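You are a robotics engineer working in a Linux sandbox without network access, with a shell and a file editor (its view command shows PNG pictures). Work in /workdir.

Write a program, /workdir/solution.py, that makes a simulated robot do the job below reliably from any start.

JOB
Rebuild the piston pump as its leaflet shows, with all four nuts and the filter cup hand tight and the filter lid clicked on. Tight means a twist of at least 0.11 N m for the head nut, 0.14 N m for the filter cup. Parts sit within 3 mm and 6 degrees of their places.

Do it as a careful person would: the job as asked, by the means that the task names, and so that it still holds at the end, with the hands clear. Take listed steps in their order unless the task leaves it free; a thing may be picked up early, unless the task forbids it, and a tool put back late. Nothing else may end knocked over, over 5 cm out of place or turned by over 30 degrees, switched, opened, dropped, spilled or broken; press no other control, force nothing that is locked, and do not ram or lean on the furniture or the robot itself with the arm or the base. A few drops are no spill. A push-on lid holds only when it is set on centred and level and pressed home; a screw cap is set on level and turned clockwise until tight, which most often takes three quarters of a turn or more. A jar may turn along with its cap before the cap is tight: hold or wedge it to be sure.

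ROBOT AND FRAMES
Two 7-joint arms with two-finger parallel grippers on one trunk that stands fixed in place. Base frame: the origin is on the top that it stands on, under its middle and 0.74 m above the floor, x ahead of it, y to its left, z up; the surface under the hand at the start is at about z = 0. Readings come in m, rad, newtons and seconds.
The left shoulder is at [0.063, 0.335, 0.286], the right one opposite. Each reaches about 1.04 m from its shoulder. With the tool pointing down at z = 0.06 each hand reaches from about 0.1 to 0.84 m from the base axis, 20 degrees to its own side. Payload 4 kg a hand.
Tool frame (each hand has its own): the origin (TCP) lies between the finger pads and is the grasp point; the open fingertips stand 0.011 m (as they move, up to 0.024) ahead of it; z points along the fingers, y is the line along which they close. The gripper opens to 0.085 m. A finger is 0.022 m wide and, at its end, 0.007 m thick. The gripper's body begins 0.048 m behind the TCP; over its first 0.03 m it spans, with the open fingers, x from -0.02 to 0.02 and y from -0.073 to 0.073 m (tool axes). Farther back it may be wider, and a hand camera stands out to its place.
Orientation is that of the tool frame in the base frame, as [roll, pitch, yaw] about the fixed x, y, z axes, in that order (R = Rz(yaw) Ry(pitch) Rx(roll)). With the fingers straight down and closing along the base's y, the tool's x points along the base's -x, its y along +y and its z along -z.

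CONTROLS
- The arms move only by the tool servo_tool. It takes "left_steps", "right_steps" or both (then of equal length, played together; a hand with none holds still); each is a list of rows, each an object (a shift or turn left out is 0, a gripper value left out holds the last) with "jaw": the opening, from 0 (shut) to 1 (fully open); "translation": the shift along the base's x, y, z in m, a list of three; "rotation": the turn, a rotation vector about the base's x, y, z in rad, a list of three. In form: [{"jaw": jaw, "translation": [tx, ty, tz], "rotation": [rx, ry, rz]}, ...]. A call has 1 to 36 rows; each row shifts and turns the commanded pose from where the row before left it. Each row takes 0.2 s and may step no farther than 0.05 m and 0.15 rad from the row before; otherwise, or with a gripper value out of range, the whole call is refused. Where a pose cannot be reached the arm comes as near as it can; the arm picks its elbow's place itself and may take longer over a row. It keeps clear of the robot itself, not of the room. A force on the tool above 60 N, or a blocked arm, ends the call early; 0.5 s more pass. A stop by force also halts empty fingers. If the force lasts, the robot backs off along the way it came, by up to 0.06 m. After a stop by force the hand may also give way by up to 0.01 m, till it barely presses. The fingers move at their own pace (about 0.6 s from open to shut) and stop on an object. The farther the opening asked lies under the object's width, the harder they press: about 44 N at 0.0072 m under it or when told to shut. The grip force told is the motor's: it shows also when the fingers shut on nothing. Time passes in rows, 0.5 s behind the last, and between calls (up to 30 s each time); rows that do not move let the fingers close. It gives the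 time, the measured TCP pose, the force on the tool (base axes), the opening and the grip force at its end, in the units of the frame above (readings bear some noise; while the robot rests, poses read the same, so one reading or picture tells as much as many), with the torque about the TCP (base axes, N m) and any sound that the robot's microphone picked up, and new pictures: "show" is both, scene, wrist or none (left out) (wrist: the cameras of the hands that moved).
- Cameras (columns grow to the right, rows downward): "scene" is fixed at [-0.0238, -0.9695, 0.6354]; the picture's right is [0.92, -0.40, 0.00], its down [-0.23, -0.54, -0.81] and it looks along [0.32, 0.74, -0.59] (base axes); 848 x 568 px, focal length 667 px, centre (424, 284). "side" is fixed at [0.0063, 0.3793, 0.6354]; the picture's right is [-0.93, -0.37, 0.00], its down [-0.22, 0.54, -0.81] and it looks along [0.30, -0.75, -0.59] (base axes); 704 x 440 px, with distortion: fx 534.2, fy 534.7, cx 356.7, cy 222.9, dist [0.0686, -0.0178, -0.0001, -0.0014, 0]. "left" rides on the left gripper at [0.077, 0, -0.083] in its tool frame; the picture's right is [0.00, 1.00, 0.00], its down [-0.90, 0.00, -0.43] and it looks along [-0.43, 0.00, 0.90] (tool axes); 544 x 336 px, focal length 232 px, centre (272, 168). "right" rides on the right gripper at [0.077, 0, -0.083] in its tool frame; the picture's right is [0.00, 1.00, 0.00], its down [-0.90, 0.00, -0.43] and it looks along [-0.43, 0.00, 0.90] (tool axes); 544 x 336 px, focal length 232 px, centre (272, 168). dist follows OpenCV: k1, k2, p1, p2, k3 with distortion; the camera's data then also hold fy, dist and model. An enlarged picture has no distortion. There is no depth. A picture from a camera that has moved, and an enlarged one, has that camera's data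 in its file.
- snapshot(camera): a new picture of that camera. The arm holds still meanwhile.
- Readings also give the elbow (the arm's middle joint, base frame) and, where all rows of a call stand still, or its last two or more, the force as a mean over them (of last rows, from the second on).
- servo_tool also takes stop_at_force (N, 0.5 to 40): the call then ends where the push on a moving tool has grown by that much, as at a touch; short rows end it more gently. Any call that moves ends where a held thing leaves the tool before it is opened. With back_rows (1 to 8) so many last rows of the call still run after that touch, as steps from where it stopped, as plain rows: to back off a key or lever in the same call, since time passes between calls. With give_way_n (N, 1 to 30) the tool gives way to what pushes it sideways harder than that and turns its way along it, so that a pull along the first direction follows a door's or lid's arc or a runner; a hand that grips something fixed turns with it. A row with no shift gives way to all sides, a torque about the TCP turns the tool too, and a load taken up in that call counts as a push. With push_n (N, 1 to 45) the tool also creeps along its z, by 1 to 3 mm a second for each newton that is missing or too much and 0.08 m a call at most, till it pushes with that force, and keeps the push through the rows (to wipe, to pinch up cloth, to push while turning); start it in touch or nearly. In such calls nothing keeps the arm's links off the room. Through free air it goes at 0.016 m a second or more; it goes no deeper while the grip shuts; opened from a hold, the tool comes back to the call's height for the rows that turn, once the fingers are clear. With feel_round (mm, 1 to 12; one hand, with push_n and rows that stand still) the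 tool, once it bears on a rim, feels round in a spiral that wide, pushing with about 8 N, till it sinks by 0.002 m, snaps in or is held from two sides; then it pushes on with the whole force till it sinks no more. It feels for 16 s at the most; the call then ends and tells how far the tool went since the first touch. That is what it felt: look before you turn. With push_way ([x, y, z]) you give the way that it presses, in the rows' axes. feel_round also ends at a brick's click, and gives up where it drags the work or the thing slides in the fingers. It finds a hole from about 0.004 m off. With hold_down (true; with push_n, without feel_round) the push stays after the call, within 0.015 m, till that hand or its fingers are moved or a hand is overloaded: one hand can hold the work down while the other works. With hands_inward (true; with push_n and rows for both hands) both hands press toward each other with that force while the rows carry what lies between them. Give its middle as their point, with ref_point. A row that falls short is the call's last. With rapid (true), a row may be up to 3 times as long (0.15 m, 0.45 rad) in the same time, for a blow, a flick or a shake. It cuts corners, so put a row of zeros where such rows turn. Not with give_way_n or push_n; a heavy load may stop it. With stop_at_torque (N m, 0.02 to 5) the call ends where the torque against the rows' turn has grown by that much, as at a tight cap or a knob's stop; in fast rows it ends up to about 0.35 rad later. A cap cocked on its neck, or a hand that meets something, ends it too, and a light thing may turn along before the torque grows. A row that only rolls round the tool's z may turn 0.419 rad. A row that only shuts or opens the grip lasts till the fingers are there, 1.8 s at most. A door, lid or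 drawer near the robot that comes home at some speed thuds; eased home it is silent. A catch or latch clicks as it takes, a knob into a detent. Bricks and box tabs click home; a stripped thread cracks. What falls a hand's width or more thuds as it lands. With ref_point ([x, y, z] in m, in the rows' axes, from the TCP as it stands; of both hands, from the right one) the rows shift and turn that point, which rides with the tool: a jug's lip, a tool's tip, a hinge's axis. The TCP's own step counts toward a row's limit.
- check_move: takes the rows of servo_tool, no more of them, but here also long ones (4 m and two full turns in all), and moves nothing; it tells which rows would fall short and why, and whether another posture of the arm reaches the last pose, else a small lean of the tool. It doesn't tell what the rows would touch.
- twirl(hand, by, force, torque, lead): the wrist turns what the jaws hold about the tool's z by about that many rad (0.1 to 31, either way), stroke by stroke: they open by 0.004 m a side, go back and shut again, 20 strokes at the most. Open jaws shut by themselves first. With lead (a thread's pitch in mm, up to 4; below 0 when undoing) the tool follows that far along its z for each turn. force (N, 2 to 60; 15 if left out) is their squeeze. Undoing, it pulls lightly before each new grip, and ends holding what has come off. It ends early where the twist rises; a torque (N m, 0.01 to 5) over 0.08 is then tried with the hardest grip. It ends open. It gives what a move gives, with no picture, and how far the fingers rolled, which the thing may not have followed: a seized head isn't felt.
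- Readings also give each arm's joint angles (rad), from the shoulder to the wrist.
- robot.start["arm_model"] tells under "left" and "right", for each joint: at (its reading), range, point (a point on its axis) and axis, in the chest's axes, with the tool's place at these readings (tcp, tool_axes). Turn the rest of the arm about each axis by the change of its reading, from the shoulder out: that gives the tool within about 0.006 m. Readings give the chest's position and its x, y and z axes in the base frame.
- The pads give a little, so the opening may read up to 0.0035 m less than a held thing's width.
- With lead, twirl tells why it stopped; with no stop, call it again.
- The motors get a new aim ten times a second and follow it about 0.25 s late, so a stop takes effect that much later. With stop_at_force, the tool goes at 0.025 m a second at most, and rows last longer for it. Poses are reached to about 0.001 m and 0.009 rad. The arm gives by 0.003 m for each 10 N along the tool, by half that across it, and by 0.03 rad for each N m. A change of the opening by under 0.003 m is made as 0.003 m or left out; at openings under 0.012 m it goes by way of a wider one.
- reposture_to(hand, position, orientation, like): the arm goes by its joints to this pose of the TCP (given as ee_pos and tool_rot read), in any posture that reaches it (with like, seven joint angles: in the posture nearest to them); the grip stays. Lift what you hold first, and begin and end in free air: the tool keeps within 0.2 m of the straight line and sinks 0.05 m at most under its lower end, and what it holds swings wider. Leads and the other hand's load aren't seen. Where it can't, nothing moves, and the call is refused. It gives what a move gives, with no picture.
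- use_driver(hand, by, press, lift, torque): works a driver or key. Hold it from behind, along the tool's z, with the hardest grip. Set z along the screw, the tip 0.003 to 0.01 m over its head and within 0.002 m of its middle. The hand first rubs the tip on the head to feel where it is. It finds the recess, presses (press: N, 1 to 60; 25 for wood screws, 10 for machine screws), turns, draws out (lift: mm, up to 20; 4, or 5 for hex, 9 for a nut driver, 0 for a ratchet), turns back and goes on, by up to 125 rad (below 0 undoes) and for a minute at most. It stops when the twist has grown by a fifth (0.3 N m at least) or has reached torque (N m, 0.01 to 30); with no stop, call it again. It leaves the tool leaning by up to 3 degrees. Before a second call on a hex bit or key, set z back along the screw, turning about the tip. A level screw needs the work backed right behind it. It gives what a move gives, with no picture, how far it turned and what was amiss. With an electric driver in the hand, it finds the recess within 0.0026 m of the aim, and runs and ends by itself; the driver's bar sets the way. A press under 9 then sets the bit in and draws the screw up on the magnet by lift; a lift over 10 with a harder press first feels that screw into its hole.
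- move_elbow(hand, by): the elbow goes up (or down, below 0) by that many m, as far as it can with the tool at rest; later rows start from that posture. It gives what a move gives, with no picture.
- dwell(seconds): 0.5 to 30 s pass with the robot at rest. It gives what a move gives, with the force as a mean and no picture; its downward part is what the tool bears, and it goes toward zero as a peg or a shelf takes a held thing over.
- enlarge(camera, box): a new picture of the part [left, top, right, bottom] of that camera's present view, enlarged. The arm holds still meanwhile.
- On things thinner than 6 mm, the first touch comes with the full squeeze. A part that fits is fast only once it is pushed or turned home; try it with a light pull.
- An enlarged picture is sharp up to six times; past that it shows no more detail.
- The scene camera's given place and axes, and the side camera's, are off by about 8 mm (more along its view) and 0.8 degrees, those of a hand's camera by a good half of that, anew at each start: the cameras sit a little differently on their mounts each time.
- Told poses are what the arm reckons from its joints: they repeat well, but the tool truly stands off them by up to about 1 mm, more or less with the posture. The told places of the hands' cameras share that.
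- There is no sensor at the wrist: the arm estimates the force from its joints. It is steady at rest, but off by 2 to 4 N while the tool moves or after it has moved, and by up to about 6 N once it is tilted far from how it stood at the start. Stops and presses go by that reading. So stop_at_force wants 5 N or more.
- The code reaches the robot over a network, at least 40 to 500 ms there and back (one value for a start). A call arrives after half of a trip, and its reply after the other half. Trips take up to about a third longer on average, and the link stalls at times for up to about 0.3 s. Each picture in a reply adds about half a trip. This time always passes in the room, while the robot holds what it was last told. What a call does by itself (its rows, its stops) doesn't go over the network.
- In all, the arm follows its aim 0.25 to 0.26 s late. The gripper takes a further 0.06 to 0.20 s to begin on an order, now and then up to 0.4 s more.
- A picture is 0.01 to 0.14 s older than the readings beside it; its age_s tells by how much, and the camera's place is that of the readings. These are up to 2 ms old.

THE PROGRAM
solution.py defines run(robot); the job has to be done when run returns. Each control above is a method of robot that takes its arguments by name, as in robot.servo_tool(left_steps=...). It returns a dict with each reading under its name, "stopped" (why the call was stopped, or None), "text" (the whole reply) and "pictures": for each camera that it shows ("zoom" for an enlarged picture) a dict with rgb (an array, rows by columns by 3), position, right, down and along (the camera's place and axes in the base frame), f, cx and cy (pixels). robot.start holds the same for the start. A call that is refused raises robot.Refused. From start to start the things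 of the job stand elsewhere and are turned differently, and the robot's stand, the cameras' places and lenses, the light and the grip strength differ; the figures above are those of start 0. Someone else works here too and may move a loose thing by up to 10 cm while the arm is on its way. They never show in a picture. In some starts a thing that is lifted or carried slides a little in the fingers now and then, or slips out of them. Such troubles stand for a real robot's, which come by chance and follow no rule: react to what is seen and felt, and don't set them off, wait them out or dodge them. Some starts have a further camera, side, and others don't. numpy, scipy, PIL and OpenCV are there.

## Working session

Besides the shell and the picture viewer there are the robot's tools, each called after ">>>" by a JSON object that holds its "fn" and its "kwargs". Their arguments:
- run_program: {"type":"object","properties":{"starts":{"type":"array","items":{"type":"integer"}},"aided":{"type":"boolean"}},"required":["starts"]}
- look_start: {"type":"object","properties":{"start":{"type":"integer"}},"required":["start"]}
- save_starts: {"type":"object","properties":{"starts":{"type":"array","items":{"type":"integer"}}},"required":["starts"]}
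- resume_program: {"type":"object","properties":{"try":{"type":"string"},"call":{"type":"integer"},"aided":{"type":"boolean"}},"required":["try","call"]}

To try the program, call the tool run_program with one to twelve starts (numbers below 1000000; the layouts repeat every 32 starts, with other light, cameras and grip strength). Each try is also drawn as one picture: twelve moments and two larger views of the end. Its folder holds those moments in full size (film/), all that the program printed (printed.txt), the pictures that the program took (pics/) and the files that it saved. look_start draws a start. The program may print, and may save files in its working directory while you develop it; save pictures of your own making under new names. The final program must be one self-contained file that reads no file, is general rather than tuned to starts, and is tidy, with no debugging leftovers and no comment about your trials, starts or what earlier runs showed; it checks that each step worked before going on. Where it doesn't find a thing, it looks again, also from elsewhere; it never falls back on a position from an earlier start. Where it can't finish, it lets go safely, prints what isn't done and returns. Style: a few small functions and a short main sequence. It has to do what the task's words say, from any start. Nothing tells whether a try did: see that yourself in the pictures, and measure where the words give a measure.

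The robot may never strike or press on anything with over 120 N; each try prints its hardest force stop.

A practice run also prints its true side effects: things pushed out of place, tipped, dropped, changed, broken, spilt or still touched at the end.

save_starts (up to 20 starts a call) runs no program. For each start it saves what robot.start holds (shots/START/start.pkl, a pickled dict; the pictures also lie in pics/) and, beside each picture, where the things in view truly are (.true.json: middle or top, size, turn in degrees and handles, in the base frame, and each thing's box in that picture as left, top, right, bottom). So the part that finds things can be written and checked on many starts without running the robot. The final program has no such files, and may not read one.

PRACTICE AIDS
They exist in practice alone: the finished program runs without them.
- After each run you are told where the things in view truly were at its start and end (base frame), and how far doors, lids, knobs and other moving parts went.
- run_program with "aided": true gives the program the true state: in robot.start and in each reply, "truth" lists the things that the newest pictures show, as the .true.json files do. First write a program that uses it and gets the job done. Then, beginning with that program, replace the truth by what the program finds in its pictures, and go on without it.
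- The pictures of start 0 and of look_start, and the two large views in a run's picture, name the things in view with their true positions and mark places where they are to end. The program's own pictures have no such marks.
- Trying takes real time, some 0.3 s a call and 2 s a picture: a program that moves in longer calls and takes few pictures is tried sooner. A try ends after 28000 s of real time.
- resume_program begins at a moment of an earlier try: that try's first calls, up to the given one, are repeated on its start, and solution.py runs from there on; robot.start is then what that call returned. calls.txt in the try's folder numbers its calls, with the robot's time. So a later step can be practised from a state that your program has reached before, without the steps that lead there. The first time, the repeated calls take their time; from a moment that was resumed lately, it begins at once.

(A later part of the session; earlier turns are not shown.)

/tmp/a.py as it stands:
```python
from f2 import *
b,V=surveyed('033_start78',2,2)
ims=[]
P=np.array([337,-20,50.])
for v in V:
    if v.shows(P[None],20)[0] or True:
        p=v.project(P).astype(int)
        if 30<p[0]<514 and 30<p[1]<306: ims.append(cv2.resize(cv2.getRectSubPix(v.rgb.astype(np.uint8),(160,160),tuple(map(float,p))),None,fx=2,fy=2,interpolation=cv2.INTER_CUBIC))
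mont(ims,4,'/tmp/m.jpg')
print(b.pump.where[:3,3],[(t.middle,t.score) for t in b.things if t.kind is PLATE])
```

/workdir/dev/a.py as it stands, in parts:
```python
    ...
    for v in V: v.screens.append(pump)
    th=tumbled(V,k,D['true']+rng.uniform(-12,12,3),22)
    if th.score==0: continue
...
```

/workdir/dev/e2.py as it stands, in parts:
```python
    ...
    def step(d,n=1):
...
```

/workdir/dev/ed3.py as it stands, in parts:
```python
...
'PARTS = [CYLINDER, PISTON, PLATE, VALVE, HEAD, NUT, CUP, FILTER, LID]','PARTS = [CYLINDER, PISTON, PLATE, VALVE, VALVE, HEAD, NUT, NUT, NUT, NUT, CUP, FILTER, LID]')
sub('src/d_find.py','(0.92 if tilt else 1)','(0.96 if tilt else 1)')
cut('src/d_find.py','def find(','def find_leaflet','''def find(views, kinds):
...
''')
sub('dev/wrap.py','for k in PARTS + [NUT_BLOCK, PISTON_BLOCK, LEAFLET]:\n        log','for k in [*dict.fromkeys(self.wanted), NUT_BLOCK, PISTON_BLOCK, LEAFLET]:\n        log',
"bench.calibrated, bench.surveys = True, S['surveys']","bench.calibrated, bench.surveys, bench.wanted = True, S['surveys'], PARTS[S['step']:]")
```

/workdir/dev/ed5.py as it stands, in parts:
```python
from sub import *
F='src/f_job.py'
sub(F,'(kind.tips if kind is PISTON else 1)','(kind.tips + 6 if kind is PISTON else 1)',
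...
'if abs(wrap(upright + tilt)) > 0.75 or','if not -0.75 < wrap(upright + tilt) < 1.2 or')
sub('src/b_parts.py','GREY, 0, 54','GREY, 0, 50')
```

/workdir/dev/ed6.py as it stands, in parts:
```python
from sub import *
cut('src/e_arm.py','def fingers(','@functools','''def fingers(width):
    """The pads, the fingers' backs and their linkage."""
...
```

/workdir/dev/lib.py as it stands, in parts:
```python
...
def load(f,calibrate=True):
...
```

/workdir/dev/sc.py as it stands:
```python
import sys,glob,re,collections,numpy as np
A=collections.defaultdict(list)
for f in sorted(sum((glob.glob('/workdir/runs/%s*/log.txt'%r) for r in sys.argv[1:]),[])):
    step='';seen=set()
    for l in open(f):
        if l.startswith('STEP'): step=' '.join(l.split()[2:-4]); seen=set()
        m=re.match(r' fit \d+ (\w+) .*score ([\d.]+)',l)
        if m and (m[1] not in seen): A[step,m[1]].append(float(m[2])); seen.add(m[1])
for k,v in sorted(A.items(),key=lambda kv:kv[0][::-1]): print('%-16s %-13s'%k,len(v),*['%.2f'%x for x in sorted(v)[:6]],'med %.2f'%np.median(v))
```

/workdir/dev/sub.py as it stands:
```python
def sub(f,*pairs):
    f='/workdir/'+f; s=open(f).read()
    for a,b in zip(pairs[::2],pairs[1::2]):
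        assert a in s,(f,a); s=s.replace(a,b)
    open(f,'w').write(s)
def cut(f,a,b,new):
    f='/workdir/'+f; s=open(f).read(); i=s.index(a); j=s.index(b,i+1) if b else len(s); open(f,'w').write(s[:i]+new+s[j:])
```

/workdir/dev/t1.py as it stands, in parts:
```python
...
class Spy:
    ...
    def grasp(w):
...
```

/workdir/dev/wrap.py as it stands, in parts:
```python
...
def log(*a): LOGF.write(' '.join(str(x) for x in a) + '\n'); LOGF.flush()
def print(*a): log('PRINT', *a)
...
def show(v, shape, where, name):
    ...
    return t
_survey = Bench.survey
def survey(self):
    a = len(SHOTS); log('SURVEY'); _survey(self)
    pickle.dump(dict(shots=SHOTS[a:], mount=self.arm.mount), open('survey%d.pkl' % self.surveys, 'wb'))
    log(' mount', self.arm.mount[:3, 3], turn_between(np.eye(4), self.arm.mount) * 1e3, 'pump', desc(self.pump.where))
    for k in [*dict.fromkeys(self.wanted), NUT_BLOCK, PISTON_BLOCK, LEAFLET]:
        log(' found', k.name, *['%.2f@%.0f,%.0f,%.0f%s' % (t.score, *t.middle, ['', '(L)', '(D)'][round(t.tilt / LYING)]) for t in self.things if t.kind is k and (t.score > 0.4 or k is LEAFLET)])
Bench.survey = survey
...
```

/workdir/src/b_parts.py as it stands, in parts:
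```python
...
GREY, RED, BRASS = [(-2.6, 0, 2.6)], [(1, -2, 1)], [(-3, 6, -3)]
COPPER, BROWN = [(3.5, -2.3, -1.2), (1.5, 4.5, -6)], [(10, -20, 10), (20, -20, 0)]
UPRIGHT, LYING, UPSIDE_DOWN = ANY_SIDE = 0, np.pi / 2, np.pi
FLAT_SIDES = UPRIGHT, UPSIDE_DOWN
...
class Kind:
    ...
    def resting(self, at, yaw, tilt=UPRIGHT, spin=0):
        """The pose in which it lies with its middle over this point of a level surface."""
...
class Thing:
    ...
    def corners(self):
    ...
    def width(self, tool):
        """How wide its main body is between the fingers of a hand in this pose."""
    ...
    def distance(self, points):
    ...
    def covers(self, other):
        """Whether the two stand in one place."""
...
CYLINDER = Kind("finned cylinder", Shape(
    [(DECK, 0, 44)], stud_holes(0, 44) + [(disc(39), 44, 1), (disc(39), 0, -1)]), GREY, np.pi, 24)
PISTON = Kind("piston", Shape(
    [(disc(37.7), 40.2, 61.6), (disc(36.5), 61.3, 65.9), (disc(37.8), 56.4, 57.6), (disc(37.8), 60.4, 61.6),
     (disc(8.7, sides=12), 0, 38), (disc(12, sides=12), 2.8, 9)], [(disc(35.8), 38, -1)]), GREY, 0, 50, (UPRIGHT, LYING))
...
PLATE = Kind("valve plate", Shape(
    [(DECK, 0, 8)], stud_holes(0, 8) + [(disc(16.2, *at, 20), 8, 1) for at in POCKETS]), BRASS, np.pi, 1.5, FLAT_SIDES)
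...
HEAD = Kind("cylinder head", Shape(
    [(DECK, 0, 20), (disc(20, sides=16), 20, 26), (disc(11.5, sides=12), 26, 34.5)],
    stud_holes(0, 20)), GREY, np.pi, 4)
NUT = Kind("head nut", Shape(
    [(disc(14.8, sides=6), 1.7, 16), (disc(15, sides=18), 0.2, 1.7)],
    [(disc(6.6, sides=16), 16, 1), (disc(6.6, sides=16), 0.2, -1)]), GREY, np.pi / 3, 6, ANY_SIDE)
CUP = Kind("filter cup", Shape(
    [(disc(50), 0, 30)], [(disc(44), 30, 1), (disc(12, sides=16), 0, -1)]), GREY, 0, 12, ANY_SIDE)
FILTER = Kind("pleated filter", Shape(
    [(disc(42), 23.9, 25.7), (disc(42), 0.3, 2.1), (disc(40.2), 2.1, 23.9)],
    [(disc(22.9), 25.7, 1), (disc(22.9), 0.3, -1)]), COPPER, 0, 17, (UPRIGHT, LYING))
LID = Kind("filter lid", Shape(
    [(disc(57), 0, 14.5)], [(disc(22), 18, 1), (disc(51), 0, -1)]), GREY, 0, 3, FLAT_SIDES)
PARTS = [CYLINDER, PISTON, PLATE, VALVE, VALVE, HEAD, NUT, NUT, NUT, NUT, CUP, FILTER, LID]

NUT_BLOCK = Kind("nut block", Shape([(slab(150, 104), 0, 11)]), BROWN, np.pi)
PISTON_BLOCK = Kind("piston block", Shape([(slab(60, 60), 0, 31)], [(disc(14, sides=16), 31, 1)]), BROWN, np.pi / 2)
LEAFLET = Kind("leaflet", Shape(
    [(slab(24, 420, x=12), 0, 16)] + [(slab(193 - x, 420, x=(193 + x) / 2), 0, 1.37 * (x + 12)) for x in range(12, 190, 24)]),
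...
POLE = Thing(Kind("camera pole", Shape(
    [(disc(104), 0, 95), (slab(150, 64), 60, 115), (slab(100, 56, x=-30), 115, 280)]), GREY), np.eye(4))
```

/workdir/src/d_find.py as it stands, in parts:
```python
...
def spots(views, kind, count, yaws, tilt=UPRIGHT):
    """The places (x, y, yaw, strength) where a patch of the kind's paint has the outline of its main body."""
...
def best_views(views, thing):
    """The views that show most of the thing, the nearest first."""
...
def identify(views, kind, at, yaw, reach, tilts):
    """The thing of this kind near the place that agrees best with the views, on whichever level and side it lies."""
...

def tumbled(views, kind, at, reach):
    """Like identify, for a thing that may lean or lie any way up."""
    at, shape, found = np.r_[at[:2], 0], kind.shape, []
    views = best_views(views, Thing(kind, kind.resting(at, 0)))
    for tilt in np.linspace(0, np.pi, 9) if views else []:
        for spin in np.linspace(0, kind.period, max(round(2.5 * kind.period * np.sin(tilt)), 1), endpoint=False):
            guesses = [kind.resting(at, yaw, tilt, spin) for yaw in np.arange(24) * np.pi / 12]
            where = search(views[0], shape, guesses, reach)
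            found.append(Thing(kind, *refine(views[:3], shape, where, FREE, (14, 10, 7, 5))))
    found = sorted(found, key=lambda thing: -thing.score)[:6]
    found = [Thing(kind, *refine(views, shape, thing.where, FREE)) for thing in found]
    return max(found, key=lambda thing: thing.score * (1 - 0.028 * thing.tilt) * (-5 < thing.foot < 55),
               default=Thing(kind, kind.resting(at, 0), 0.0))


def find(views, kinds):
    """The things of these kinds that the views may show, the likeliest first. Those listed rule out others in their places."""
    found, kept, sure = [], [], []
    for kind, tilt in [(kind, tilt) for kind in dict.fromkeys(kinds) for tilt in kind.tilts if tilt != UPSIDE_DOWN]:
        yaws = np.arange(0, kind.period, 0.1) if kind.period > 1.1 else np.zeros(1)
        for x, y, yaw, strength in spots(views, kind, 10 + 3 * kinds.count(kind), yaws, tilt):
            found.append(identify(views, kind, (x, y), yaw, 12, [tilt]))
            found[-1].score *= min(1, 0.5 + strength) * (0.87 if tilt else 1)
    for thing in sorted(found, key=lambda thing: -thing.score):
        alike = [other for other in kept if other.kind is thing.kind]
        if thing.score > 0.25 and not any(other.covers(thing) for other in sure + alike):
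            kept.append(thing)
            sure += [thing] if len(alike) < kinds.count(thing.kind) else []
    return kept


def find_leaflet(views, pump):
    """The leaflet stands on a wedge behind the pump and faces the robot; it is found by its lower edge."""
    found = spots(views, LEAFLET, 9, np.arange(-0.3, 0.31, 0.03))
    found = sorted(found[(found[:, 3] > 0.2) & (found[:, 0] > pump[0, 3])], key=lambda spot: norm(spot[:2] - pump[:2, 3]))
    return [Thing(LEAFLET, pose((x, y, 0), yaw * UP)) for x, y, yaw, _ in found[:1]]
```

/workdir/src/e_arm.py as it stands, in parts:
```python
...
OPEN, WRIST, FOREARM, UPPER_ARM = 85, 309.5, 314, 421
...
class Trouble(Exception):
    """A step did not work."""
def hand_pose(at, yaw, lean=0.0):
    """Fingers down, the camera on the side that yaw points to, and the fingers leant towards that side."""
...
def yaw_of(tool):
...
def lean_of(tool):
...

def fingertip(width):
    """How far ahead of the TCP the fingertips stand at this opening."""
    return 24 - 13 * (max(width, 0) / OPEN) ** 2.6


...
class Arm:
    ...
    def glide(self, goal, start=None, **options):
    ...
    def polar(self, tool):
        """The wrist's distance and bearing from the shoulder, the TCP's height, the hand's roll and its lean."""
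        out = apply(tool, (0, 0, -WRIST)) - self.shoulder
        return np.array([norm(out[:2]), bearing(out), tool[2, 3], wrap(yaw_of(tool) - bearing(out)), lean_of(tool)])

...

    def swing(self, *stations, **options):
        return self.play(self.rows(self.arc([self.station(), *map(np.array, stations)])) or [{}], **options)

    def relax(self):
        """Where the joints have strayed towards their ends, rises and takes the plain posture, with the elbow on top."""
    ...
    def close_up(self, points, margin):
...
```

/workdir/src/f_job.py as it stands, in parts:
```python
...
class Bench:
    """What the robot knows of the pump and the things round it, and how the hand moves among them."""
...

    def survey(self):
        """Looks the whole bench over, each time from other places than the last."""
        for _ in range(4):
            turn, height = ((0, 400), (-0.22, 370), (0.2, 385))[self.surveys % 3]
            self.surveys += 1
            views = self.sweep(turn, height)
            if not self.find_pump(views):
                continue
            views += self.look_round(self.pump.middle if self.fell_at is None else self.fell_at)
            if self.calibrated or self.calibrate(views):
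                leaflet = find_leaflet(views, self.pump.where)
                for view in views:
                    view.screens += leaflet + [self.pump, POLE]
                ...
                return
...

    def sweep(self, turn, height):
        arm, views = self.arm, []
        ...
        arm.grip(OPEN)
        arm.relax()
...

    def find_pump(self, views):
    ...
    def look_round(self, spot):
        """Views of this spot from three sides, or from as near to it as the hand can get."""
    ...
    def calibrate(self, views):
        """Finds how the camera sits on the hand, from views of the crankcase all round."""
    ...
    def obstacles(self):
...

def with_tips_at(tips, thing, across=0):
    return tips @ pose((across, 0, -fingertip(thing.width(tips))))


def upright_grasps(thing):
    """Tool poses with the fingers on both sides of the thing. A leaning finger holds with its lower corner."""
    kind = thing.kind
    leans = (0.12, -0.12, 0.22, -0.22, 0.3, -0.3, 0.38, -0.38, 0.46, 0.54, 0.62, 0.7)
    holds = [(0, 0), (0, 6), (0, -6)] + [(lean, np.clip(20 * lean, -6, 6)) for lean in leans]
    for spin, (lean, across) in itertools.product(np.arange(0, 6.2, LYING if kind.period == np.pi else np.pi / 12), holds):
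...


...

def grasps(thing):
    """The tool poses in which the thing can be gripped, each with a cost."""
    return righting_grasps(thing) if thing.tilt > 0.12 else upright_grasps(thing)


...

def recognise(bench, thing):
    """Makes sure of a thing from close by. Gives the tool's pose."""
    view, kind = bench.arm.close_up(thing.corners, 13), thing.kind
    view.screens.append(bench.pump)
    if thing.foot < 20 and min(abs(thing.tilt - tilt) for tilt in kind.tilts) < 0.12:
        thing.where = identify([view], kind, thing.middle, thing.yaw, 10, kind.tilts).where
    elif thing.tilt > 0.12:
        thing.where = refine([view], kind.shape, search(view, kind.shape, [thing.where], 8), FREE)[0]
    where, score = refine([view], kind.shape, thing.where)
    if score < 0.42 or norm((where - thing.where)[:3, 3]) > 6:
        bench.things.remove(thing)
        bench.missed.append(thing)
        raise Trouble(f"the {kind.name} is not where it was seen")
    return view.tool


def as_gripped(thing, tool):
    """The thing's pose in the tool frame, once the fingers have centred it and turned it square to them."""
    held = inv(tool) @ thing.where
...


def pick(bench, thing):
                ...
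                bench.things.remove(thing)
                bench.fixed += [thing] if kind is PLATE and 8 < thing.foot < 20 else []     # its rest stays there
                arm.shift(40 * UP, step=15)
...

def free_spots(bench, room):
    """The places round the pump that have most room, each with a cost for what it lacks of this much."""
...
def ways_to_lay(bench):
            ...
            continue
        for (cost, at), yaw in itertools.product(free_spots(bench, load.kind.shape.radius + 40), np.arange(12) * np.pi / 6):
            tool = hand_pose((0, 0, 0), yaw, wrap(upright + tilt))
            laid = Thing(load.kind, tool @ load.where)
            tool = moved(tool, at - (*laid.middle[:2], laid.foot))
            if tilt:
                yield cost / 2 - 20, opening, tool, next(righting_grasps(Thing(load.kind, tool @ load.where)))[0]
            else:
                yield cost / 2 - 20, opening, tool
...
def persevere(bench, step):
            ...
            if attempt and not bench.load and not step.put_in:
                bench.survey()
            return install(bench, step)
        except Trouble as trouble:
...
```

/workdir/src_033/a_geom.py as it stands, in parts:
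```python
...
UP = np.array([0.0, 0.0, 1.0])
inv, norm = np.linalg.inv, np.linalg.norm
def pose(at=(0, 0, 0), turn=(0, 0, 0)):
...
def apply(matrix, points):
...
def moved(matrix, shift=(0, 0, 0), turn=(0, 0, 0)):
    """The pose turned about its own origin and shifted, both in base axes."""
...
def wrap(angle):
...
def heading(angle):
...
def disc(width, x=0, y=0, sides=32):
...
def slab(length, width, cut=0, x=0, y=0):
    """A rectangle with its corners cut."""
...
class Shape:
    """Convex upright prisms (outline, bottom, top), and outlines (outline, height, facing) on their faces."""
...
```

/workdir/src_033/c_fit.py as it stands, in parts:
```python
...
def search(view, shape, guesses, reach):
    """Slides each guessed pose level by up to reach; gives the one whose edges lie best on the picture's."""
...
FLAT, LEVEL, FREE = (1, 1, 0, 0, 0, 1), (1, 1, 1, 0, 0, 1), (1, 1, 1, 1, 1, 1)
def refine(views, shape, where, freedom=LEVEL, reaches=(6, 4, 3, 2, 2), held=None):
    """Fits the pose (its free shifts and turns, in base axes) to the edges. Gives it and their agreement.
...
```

View /tmp/m.jpg

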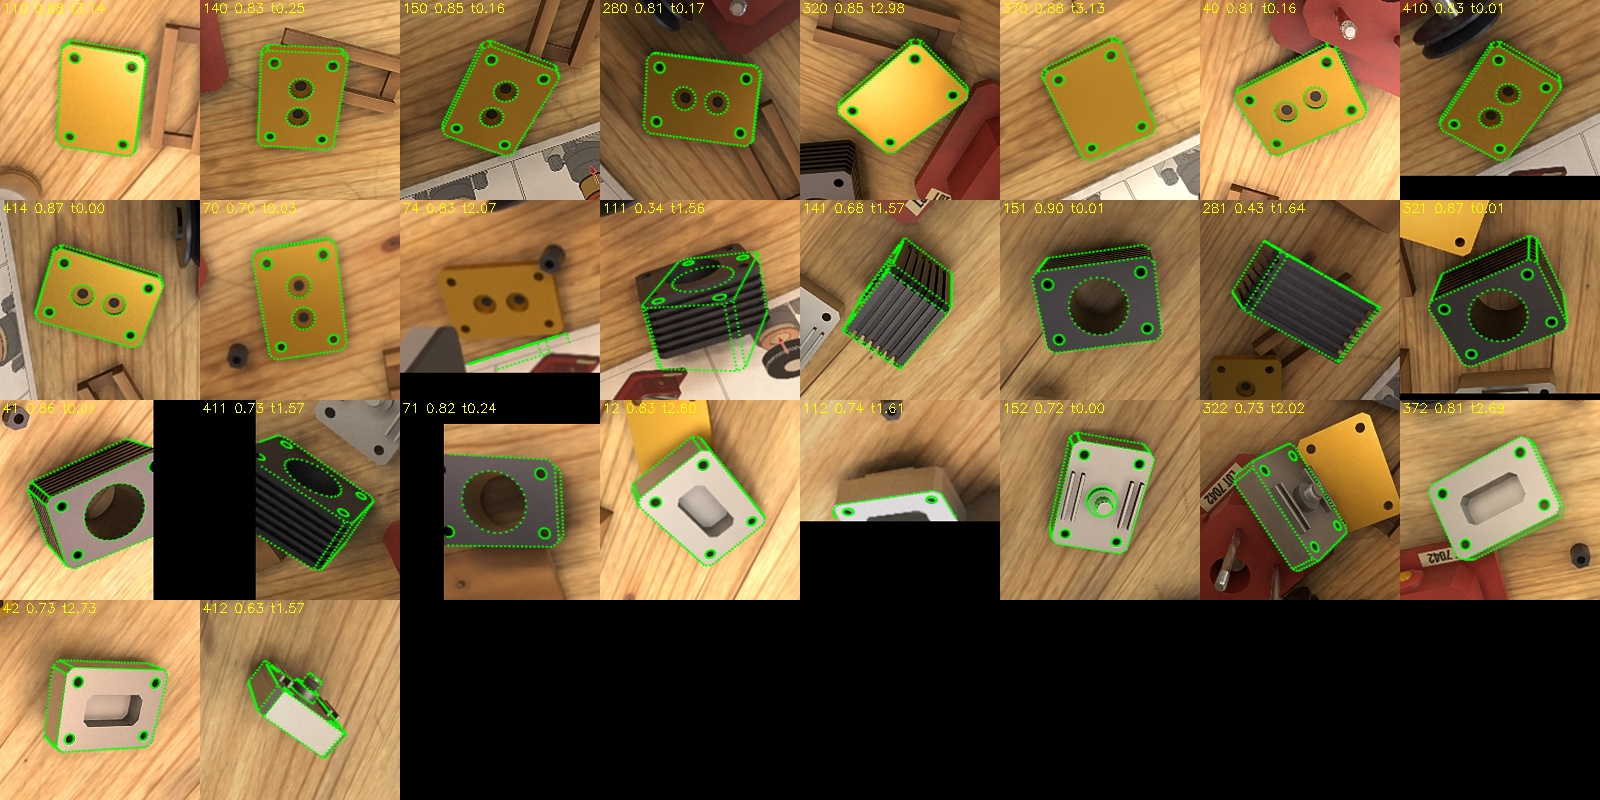

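```bash
cd /workdir/dev && grep -h -o '"name": "short plate rest"[^}]*' -r ../shots/*/pics/*.true.json | head -2; python - <<'E'
import pickle,glob
for f in glob.glob('/workdir/runs/034_start4/drop0.pkl'):
    print([t for s in pickle.load(open(f,'rb'))['shots'] for t in s['truth'] if 'rest' in t['name']][:1])
from sub import *
cut('src/d_find.py','def tumbled(','def find(views','''def tumbled(views, near, reach):
    """Like identify, for a thing near this one that may lean or lie any way up."""
    def evidence(thing):
        edges = sum(len(view.edges(shape, thing.where)[0]) for view in views)
        return (thing.score - 0.3) * edges ** 0.5 * (1 - 0.03 * thing.tilt) * (-5 < thing.foot < 55)

    kind, shape, views, guesses = near.kind, near.kind.shape, best_views(views, near), [[near.where]]
    if not views:
        return Thing(kind, near.where, 0.0)
    for tilt in np.linspace(0, np.pi, 9):
        for spin in np.linspace(0, kind.period, max(round(2.5 * kind.period * np.sin(tilt)), 1), endpoint=False):
            guesses.append([kind.resting(near.middle * (1, 1, 0), yaw, tilt, spin) for yaw in np.arange(24) * np.pi / 12])
    found = [Thing(kind, *refine(views[:3], shape, search(view, shape, turned, reach), FREE, (14, 10, 7, 5)))
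             for turned in guesses for view in views[:2]]
    found = [Thing(kind, *refine(views, shape, thing.where, FREE)) for thing in sorted(found, key=evidence)[-8:]]
    return max(found, key=evidence)


''')
E
sed -i "s/th=tumbled(V,k,D\['true'\]+rng.uniform(-12,12,3),22)/th=tumbled(V,Thing(k,k.resting(np.r_[D['true'][:2]+rng.uniform(-12,12,2),0],0)),22)/; s/print(D\['name'\].*/print(D['name'],'%.2f t%.2f'%(th.score,th.tilt),'%.0f'%norm(th.middle-D['true']),'%.0fs'%(time.time()-t0),end=' | ')/" a.py; python a.py "valve plate" "finned cylinder" "cylinder head" "filter lid" "filter cup" "pleated filter" piston; python - <<'E'
import cv2
a=cv2.imread('/tmp/m.jpg'); cv2.imwrite('/tmp/m.jpg',cv2.resize(a,None,fx=0.8,fy=0.8,interpolation=cv2.INTER_AREA))
E
```

```text
"name": "short plate rest", "centre": [0.383, -0.072, 0.006], "size": [0.09, 0.039, 0.012], "yaw": -107.0, "tilt": 0, "foot_top_z": [0.0, 0.012], "box": [234, 38, 290, 79]
"name": "short plate rest", "centre": [0.383, -0.072, 0.006], "size": [0.09, 0.039, 0.012], "yaw": -107.0, "tilt": 0, "foot_top_z": [0.0, 0.012]
[{'name': 'short plate rest', 'centre': [0.346, 0.118, 0.006], 'size': [0.09, 0.039, 0.012], 'yaw': -85.0, 'tilt': 0, 'foot_top_z': [0.0, 0.012]}]
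110 0.88 t3.14 1 7s | 140 0.82 t0.25 1 8s | 150 0.85 t0.16 2 7s | 280 0.81 t0.17 1 7s | 320 0.85 t2.98 1 8s | 370 0.88 t3.13 1 6s | 40 0.81 t0.16 2 8s | 410 0.78 t0.01 2 2s | 414 0.87 t0.00 2 3s | 70 0.72 t0.01 1 8s | 74 0.75 t0.00 3 2s | 111 0.24 t0.43 5 8s | 141 0.68 t1.57 1 8s | 151 0.90 t0.01 2 10s | 281 0.48 t1.64 3 8s | 321 0.87 t0.01 1 3s | 41 0.86 t0.01 2 3s | 411 0.73 t1.57 2 3s | 71 0.82 t0.24 2 3s | 12 0.83 t2.60 7 8s | 112 0.68 t0.37 8 3s | 152 0.72 t0.00 8 8s | 282 0.56 t0.49 7 3s | 322 0.69 t1.13 7 10s | 372 0.81 t2.69 6 10s | 42 0.73 t2.73 7 10s | 412 0.63 t1.57 6 8s | 13 0.76 t3.13 2 2s | 143 0.83 t3.13 2 2s | 153 0.81 t0.00 2 2s | 283 0.68 t3.11 2 2s | 323 0.73 t0.01 1 1s | 373 0.79 t0.02 2 2s | 43 0.89 t0.01 3 1s | 413 0.71 t0.02 3 1s | 73 0.76 t0.03 2 2s | 15 0.78 t0.01 1 2s | 115 0.73 t0.00 0 2s | 285 0.80 t3.13 2 1s | 325 0.63 t3.04 10 1s | 45 0.76 t3.13 2 2s | 75 0.69 t0.01 2 2s | 16 0.79 t0.01 1 3s | 116 0.76 t0.02 1 3s | 146 0.75 t0.01 1 3s | 156 0.73 t1.57 2 3s | 286 0.79 t0.01 2 3s | 326 0.73 t1.58 1 3s | 376 0.75 t0.01 2 3s | 46 0.72 t0.01 2 3s | 416 0.78 t0.02 2 2s | 76 0.61 t0.04 1 3s | 17 0.54 t1.56 18 3s | 147 0.42 t1.78 13 2s | 157 0.37 t1.74 19 2s | 287 0.56 t1.55 17 2s | 327 0.58 t1.56 17 3s | 47 0.53 t1.61 19 2s | 417 0.32 t1.86 17 2s | 77 0.21 t0.28 24 2s | 
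```

View /tmp/m.jpg

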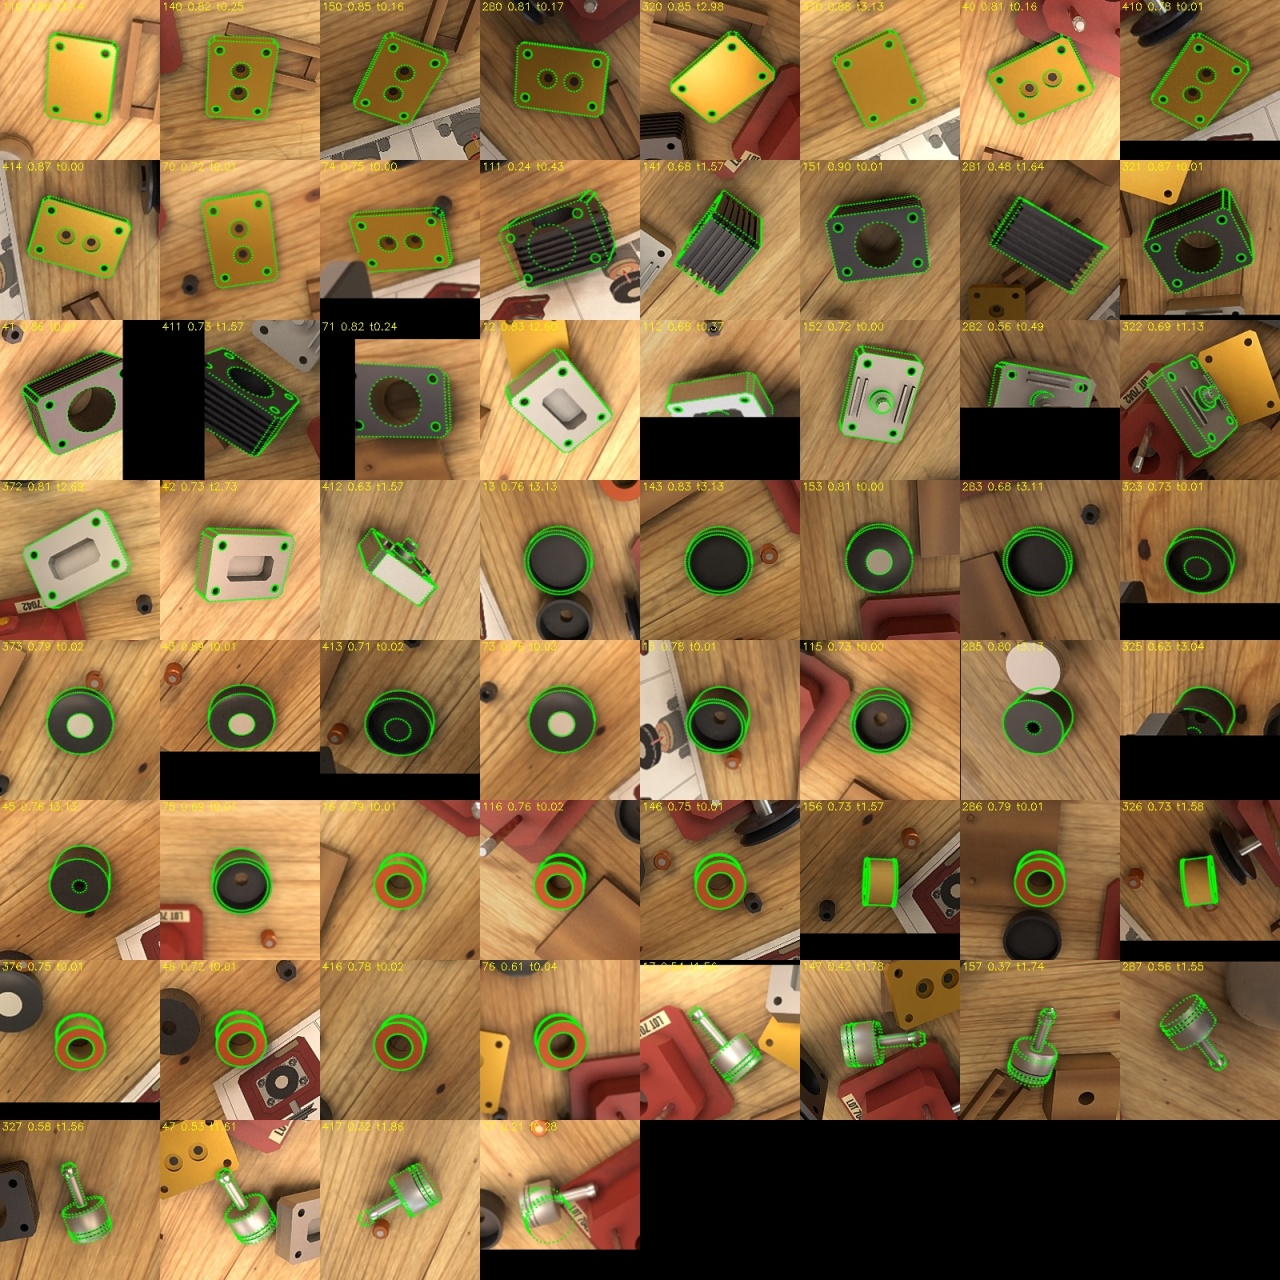

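```bash
cd /workdir/dev && python - <<'E'
from sub import *
sub('src/b_parts.py','''    [(disc(57), 0, 14.5)], [(disc(22), 18, 1), (disc(51), 0, -1)]), GREY, 0, 3, FLAT_SIDES)
''','''    [(disc(57), 0, 14.5)], [(disc(22), 18, 1)] * 3 + [(disc(51), 0, -1)]),       # its white spot tells its top
    GREY, 0, 3, FLAT_SIDES)
''','''NUT, CUP, FILTER, LID]
''','''NUT, CUP, FILTER, LID]
BULKY = [CYLINDER, PLATE, HEAD, CUP, FILTER, LID]
''','''LEAFLET = Kind(''','''PLATE_REST = Kind("plate rest", Shape([(slab(90, 39), 0, 11.5)]), BROWN, np.pi)
LEAFLET = Kind(''')
sub('src/d_find.py','def find_leaflet(','''def find_tumbled(views, kind, known):
    """Fits the kind, any way up, to the patches of its paint that the known things don't account for."""
    places = [Thing(kind, kind.resting((x, y, 0), yaw)) for x, y, yaw, _ in spots(views, kind, 20, np.arange(0, 3.1, 0.2))]
    places = [place for place in places if not any(other.covers(place) for other in known)]
    found = [tumbled(views, place, 22) for place in places[:6]]
    return [replace(thing, score=0.85 * thing.score) for thing in found]


def find_leaflet(''')
sub('src/e_arm.py','''def fingertip(width):''','''def levelled(tool):
    """The pose with the line between its fingers made level."""
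    return hand_pose(tool[:3, 3], yaw_of(tool), lean_of(tool))


def fingertip(width):''','''        out = apply(tool, (0, 0, -WRIST)) - self.shoulder
        return np.array([norm(out[:2])''','''        out = apply(levelled(tool), (0, 0, -WRIST)) - self.shoulder
        return np.array([norm(out[:2])''',
'''    def swing(self, *stations, **options):
''','''    def swing(self, *stations, **options):
        if abs(self.tool[2, 1]) > 0.02:
            self.glide(levelled(self.tool))
''','''        out = apply(tool, (0, 0, -WRIST)) - self.shoulder
        span,''','''        out = apply(levelled(tool), (0, 0, -WRIST)) - self.shoulder
        span,''')
cut('src/f_job.py','    def survey(self):','    def sweep(','''    def survey(self, sought=None):
        """Looks the whole bench over, each time from other places than the last."""
        for _ in range(4):
            turn, height = ((0, 400), (-0.22, 370), (0.2, 385))[self.surveys % 3]
            self.surveys += 1
            views = self.sweep(turn, height)
            if not self.find_pump(views):
                continue
            views += self.look_round(self.pump.middle if self.fell_at is None else self.fell_at)
            if self.calibrated or self.calibrate(views):
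                return self.take_stock(views, sought)
        raise Trouble("the crankcase was not found")

    def take_stock(self, views, sought):
        leaflet, self.fell_at = find_leaflet(views, self.pump.where), None
        for view in views:
            view.screens += leaflet + [self.pump, POLE]
        parts = [part for part in find(views, self.wanted) if self.pump.distance([part.middle]) > 0]
        self.things = leaflet + parts + find(views, [NUT_BLOCK]) + find(views, [PISTON_BLOCK])
        if sought in BULKY and not any(part.kind is sought and part.score > 0.6 for part in parts):
            known = [thing for thing in self.obstacles() if thing.score > 0.55 and thing.kind in PARTS and
                     thing.kind is not sought]
            self.things += find_tumbled(views, sought, known + leaflet + [POLE])

''')
cut('src/f_job.py','def upright_grasps','def grasps(','''def spins(kind):
    """The turns about its axis at which a thing can be gripped, each with a cost."""
    return [(spin, 12 * (kind is NUT) * abs(np.sin(3 * spin)))
            for spin in np.arange(0, 6.2, LYING if kind.period == np.pi else np.pi / 12)]


def upright_grasps(thing):
    """Tool poses with the fingers on both sides of the thing. A leaning finger holds with its lower corner."""
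    leans = (0.12, -0.12, 0.22, -0.22, 0.3, -0.3, 0.38, -0.38, 0.46, 0.54, 0.62, 0.7)
    holds = [(0, 0), (0, 6), (0, -6)] + [(lean, np.clip(20 * lean, -6, 6)) for lean in leans]
    for (spin, cost), (lean, across) in itertools.product(spins(thing.kind), holds):
        tips = thing.where @ hand_pose((thing.kind.tips + 5 * abs(np.sin(lean))) * UP, spin, lean)
        yield with_tips_at(kept_above(tips, thing, -UP, 0.6), thing, across), cost + abs(across) / 2


def righting_grasps(thing):
    """Tool poses for a fallen thing. Fingers that lean over it can turn it by up to a quarter; others only move it."""
    kind, middle = thing.kind, thing.middle
    straights = [thing.where @ hand_pose(kind.shape.middle, spin) for spin, _ in spins(kind)]
    slope = min(abs(straight[2, 1]) for straight in straights)
    for straight, lean, rise in itertools.product(straights, (1.1, 1, 0.7, 0.35, 0), (-6, -2, 15)):
        if abs(straight[2, 1]) > slope + 0.15 or thing.corners[:, 2].max() < middle[2] + rise + 5:
            continue
        tilt = wrap(lean_of(straight) - 0.3) + 0.3
        turn = tilt if tilt < 1.85 else tilt - LYING
        turn *= -0.72 < lean - turn < 0.72
        tips = moved(straight @ pose(turn=(0, lean - tilt, 0)), rise * UP + 5 * np.sin(lean) * heading(yaw_of(straight)))
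        down = tips[:3, :3] @ (-np.sin(lean - turn), 0, np.cos(lean - turn))
        tips = kept_above(tips, thing, down, kind.tips + 6 if kind is PISTON and turn else 1)
        cost = 6 + rise + 40 * abs(straight[2, 1]) + (25 * abs(lean - turn) if turn else 100)
        yield with_tips_at(kept_above(tips, thing, -UP, 1.2), thing), cost


''')
sub('src/f_job.py','''def with_tips_at(tips, thing, across=0):
    return tips @ pose((across, 0, -fingertip(thing.width(tips))))
''','''def with_tips_at(tips, thing, across=0):
    return tips @ pose((across, 0, -fingertip(thing.width(tips))))


def kept_above(tips, thing, down, margin):
    """The fingertips' pose, drawn back so that they keep off what the thing stands on, or will, with that side down."""
    reach = np.abs(down @ tips[:3, :2]) @ (11.25, thing.width(tips) / 2 + 13)
    return moved(tips, -max(tips[:3, 3] @ down + reach + margin - (thing.corners @ down).max(), 0) * down)
''','thing.tilt > 0.12 else upright','thing.tilt > 0.45 else upright',
"bench.fixed += [thing] if kind is PLATE and 8 < thing.foot < 20 else []     # its rest stays there",
"""if kind is PLATE and 8 < thing.foot < 20:
                    bench.fixed.append(Thing(PLATE_REST, PLATE_REST.resting(thing.middle * (1, 1, 0), thing.yaw)))""",
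'''                bench.survey()
            return install''','''                bench.survey(step.kind)
            return install''',
'''                yield cost / 2 - 20, opening, tool, next(righting_grasps(Thing(load.kind, tool @ load.where)))[0]
''','''                yield cost / 2, opening, tool, tool @ regrip
''','''                yield cost / 2 - 20, opening, tool
''','''                yield cost / 2, opening, tool
''','''        for (cost, at), yaw in itertools.product(free_spots(bench, load.kind.shape.radius + 40), np.arange(12) * np.pi / 6):
            tool = hand_pose((0, 0, 0), yaw, wrap(upright + tilt))
''','''        tool = hand_pose((0, 0, 0), 0, wrap(upright + tilt))
        regrip = inv(tool) @ min(righting_grasps(Thing(load.kind, tool @ load.where)), key=lambda grasp: grasp[1])[0]
        for (cost, at), yaw in itertools.product(free_spots(bench, load.kind.shape.radius + 40), np.arange(12) * np.pi / 6):
            tool = hand_pose((0, 0, 0), yaw, wrap(upright + tilt))
''')
cut('src/f_job.py','def recognise','def as_gripped','''def recognise(bench, thing):
    """Makes sure of a thing from close by. Gives the tool's pose."""
    view, kind = bench.arm.close_up(thing.corners, 13), thing.kind
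    view.screens.append(bench.pump)
    seen = identify([view], kind, thing.middle, thing.yaw, 10, kind.tilts) if thing.foot < 20 else replace(thing)
    where, seen.score = refine([view], kind.shape, seen.where)
    seen.score *= norm((where - seen.where)[:3, 3]) < 6
    if kind in BULKY and (seen.score < 0.62 or thing.tilt > 0.1):
        seen = max(seen, tumbled([view], thing, 12), key=lambda one: one.score + 0.05 * (one is seen))
    if seen.score < 0.42:
        bench.things.remove(thing)
        bench.missed.append(thing)
        raise Trouble(f"the {kind.name} is not where it was seen")
    thing.where = seen.where
    return view.tool


''')
sub('dev/wrap.py','''def survey(self):
    a = len(SHOTS); log('SURVEY'); _survey(self)''','''def survey(self, sought=None):
    a = len(SHOTS); log('SURVEY'); _survey(self, sought)''',"['', '(L)', '(D)'][round(t.tilt / LYING)]","'(%.1f)' % t.tilt if t.tilt else ''",
"_survey = Bench.survey","""_tumbled = tumbled
def tumbled(views, near, reach):
    t = _tumbled(views, near, reach); n = show(views[0], t.kind.shape, t.where, 'tumbled %.2f' % t.score) if len(views) == 1 else ''
    log(' fit', n, 'tumbled', t.kind.name, t.middle, 'tilt %.2f foot %.1f score %.2f' % (t.tilt, t.foot, t.score)); return t
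_survey = Bench.survey""")
E
sed -n '/^def free_spots/,/^# ----/p' ../src/f_job.py
```

```text
def free_spots(bench, room):
    """The places round the pump that have most room, each with a cost for what it lacks of this much."""
    things = [thing for thing in bench.obstacles() if thing.score > 0.35]
    grid = bench.pump.where[:3, 3] + list(itertools.product(range(-200, 161, 40), range(-260, 261, 40), [0]))
    found = [(max(room - min(thing.distance([at + 5 * UP]) for thing in things), 0), at)
             for at in grid if 260 < norm((at - bench.arm.shoulder)[:2]) < 600]
    return sorted(found, key=lambda spot: spot[0])[:24]


def ways_to_lay(bench):
    """Options for putting the load on a free spot: upright if the grip allows, else so that it can be righted next."""
    load, opening = bench.load, bench.arm.width + 9
    upright = np.arctan2(load.where[0, 2], -load.where[2, 2])
    for tilt in np.array([0, 1, -1, 2]) * LYING:
        if not -0.75 < wrap(upright + tilt) < 1.2 or (load.kind is PISTON and not tilt):
            continue
        tool = hand_pose((0, 0, 0), 0, wrap(upright + tilt))
        regrip = inv(tool) @ min(righting_grasps(Thing(load.kind, tool @ load.where)), key=lambda grasp: grasp[1])[0]
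        for (cost, at), yaw in itertools.product(free_spots(bench, load.kind.shape.radius + 40), np.arange(12) * np.pi / 6):
            tool = hand_pose((0, 0, 0), yaw, wrap(upright + tilt))
            laid = Thing(load.kind, tool @ load.where)
            tool = moved(tool, at - (*laid.middle[:2], laid.foot))
            if tilt:
                yield cost / 2, opening, tool, tool @ regrip
            else:
                yield cost / 2, opening, tool


def set_down(bench):
    """Puts the load on the bench, so that it can be gripped anew."""
    arm, load = bench.arm, bench.load
    bench.measure_load()
    bench.travel(moved(choose(bench, ways_to_lay(bench)), 25 * UP))
    laid = Thing(load.kind, bench.measure_load() @ load.where)
    arm.shift(-(laid.foot + 3) * UP, step=2, stop_at_force=9)
    bench.check_load()
    bench.things.append(Thing(load.kind, arm.tool @ load.where))
    bench.release()
    arm.shift(HOVER * UP, step=10)


# ---------------------------------------------------------------- putting together
```

```bash
cd /workdir && grep -h -A1 "fit hover disc valve" runs/032_start99/log.txt | grep -v "^--" | cut -c1-170 | head -14; python dev/sc.py 033 | head -30
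```

```text
 fit hover disc valve [144.71  14.66   0.  ] yaw -0.2 tilt [0. 0.] moved [0.1  0.35 0.  ] score 0.72 SIDE 0 ['0.72', '0.30', '0.59']
 fit 28 recognise [144.7   14.37  -0.66] yaw -2.8 tilt [0. 0.] score 0.75 
 fit hover disc valve [ 146.03 -383.93    0.  ] yaw -2.3 tilt [0. 0.] moved [ 0.09 -1.27 -0.  ] score 0.87 SIDE 0 ['0.87', '0.28', '0.69']
 fit 38 recognise [ 146.   -383.94   -0.58] yaw 1.5 tilt [0. 0.] score 0.88 
 fit hover disc valve [173.86 294.14  19.  ] yaw -142.9 tilt [-34.54  45.72] moved [-1.88 -5.99  0.  ] score 0.61 SIDE 1 ['0.55', '0.61', '0.55']
 fit 47 recognise [173.79 294.13  19.07] yaw -143.2 tilt [-34.33  45.87] score 0.64 
 fit hover disc valve [232.46  56.55   7.5 ] yaw -117.9 tilt [-50.63  26.83] moved [-10.53 -17.71 -11.39] score 0.19 SIDE 1 ['0.15', '0.19', '0.08']
 fit 48 recognise [232.42  56.54   7.49] yaw -117.7 tilt [-50.74  26.62] score 0.19 
 fit hover disc valve [253.3   91.18   7.5 ] yaw -122.7 tilt [-48.2   30.98] moved [ 2.79 11.66  0.  ] score 0.19 SIDE 1 ['0.13', '0.19', '0.11']
 fit 49 recognise [254.36  90.38  12.67] yaw -121.6 tilt [-48.79  30.04] score 0.20 
 fit hover disc valve [168.25 308.28  11.5 ] yaw 5.0 tilt [0. 0.] moved [-3.96  2.87  0.  ] score 0.55 SIDE 0 ['0.55', '0.42', '0.53']
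 fit 50 recognise [168.25 308.31  11.49] yaw 4.2 tilt [0. 0.] score 0.55 
cylinder head    measure_load  10 0.33 0.37 0.51 0.57 0.58 0.60 med 0.59
disc valve       measure_load  20 0.52 0.56 0.62 0.63 0.63 0.65 med 0.74
filter cup       measure_load  8 0.29 0.50 0.58 0.63 0.63 0.65 med 0.63
filter lid       measure_load  8 0.40 0.42 0.55 0.63 0.67 0.68 med 0.65
finned cylinder  measure_load  12 0.43 0.57 0.59 0.71 0.73 0.73 med 0.74
head nut         measure_load  36 0.45 0.52 0.54 0.55 0.57 0.59 med 0.65
piston           measure_load  11 0.27 0.36 0.40 0.43 0.47 0.53 med 0.53
pleated filter   measure_load  8 0.48 0.49 0.52 0.58 0.60 0.61 med 0.59
valve plate      measure_load  10 0.33 0.49 0.53 0.54 0.73 0.74 med 0.73
cylinder head    measure_pump  10 0.50 0.56 0.61 0.61 0.61 0.62 med 0.61
disc valve       measure_pump  20 0.53 0.55 0.55 0.59 0.60 0.60 med 0.62
filter cup       measure_pump  8 0.61 0.61 0.62 0.64 0.65 0.67 med 0.65
filter lid       measure_pump  8 0.51 0.62 0.62 0.65 0.66 0.69 med 0.66
finned cylinder  measure_pump  12 0.62 0.64 0.65 0.69 0.69 0.70 med 0.70
head nut         measure_pump  36 0.43 0.48 0.48 0.49 0.50 0.52 med 0.57
piston           measure_pump  11 0.58 0.61 0.61 0.61 0.62 0.63 med 0.63
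pleated filter   measure_pump  8 0.61 0.62 0.63 0.64 0.65 0.66 med 0.65
valve plate      measure_pump  10 0.50 0.56 0.58 0.59 0.60 0.61 med 0.60
cylinder head    recognise     10 0.08 0.66 0.67 0.68 0.69 0.73 med 0.71
disc valve       recognise     20 0.66 0.66 0.68 0.69 0.70 0.71 med 0.74
filter cup       recognise     8 0.65 0.68 0.69 0.70 0.71 0.71 med 0.70
filter lid       recognise     8 0.75 0.78 0.79 0.80 0.81 0.81 med 0.81
finned cylinder  recognise     12 0.79 0.79 0.81 0.81 0.81 0.82 med 0.82
head nut         recognise     36 0.67 0.69 0.69 0.70 0.70 0.71 med 0.75
piston           recognise     12 0.11 0.13 0.35 0.60 0.62 0.62 med 0.62
pleated filter   recognise     8 0.63 0.65 0.66 0.67 0.68 0.68 med 0.68
valve plate      recognise     11 0.80 0.83 0.84 0.84 0.84 0.85 med 0.85
cylinder head    seen_on_pump  10 0.64 0.67 0.68 0.68 0.69 0.70 med 0.69
disc valve       seen_on_pump  20 0.46 0.63 0.63 0.64 0.64 0.65 med 0.69
filter cup       seen_on_pump  8 0.68 0.69 0.69 0.71 0.73 0.74 med 0.72
```

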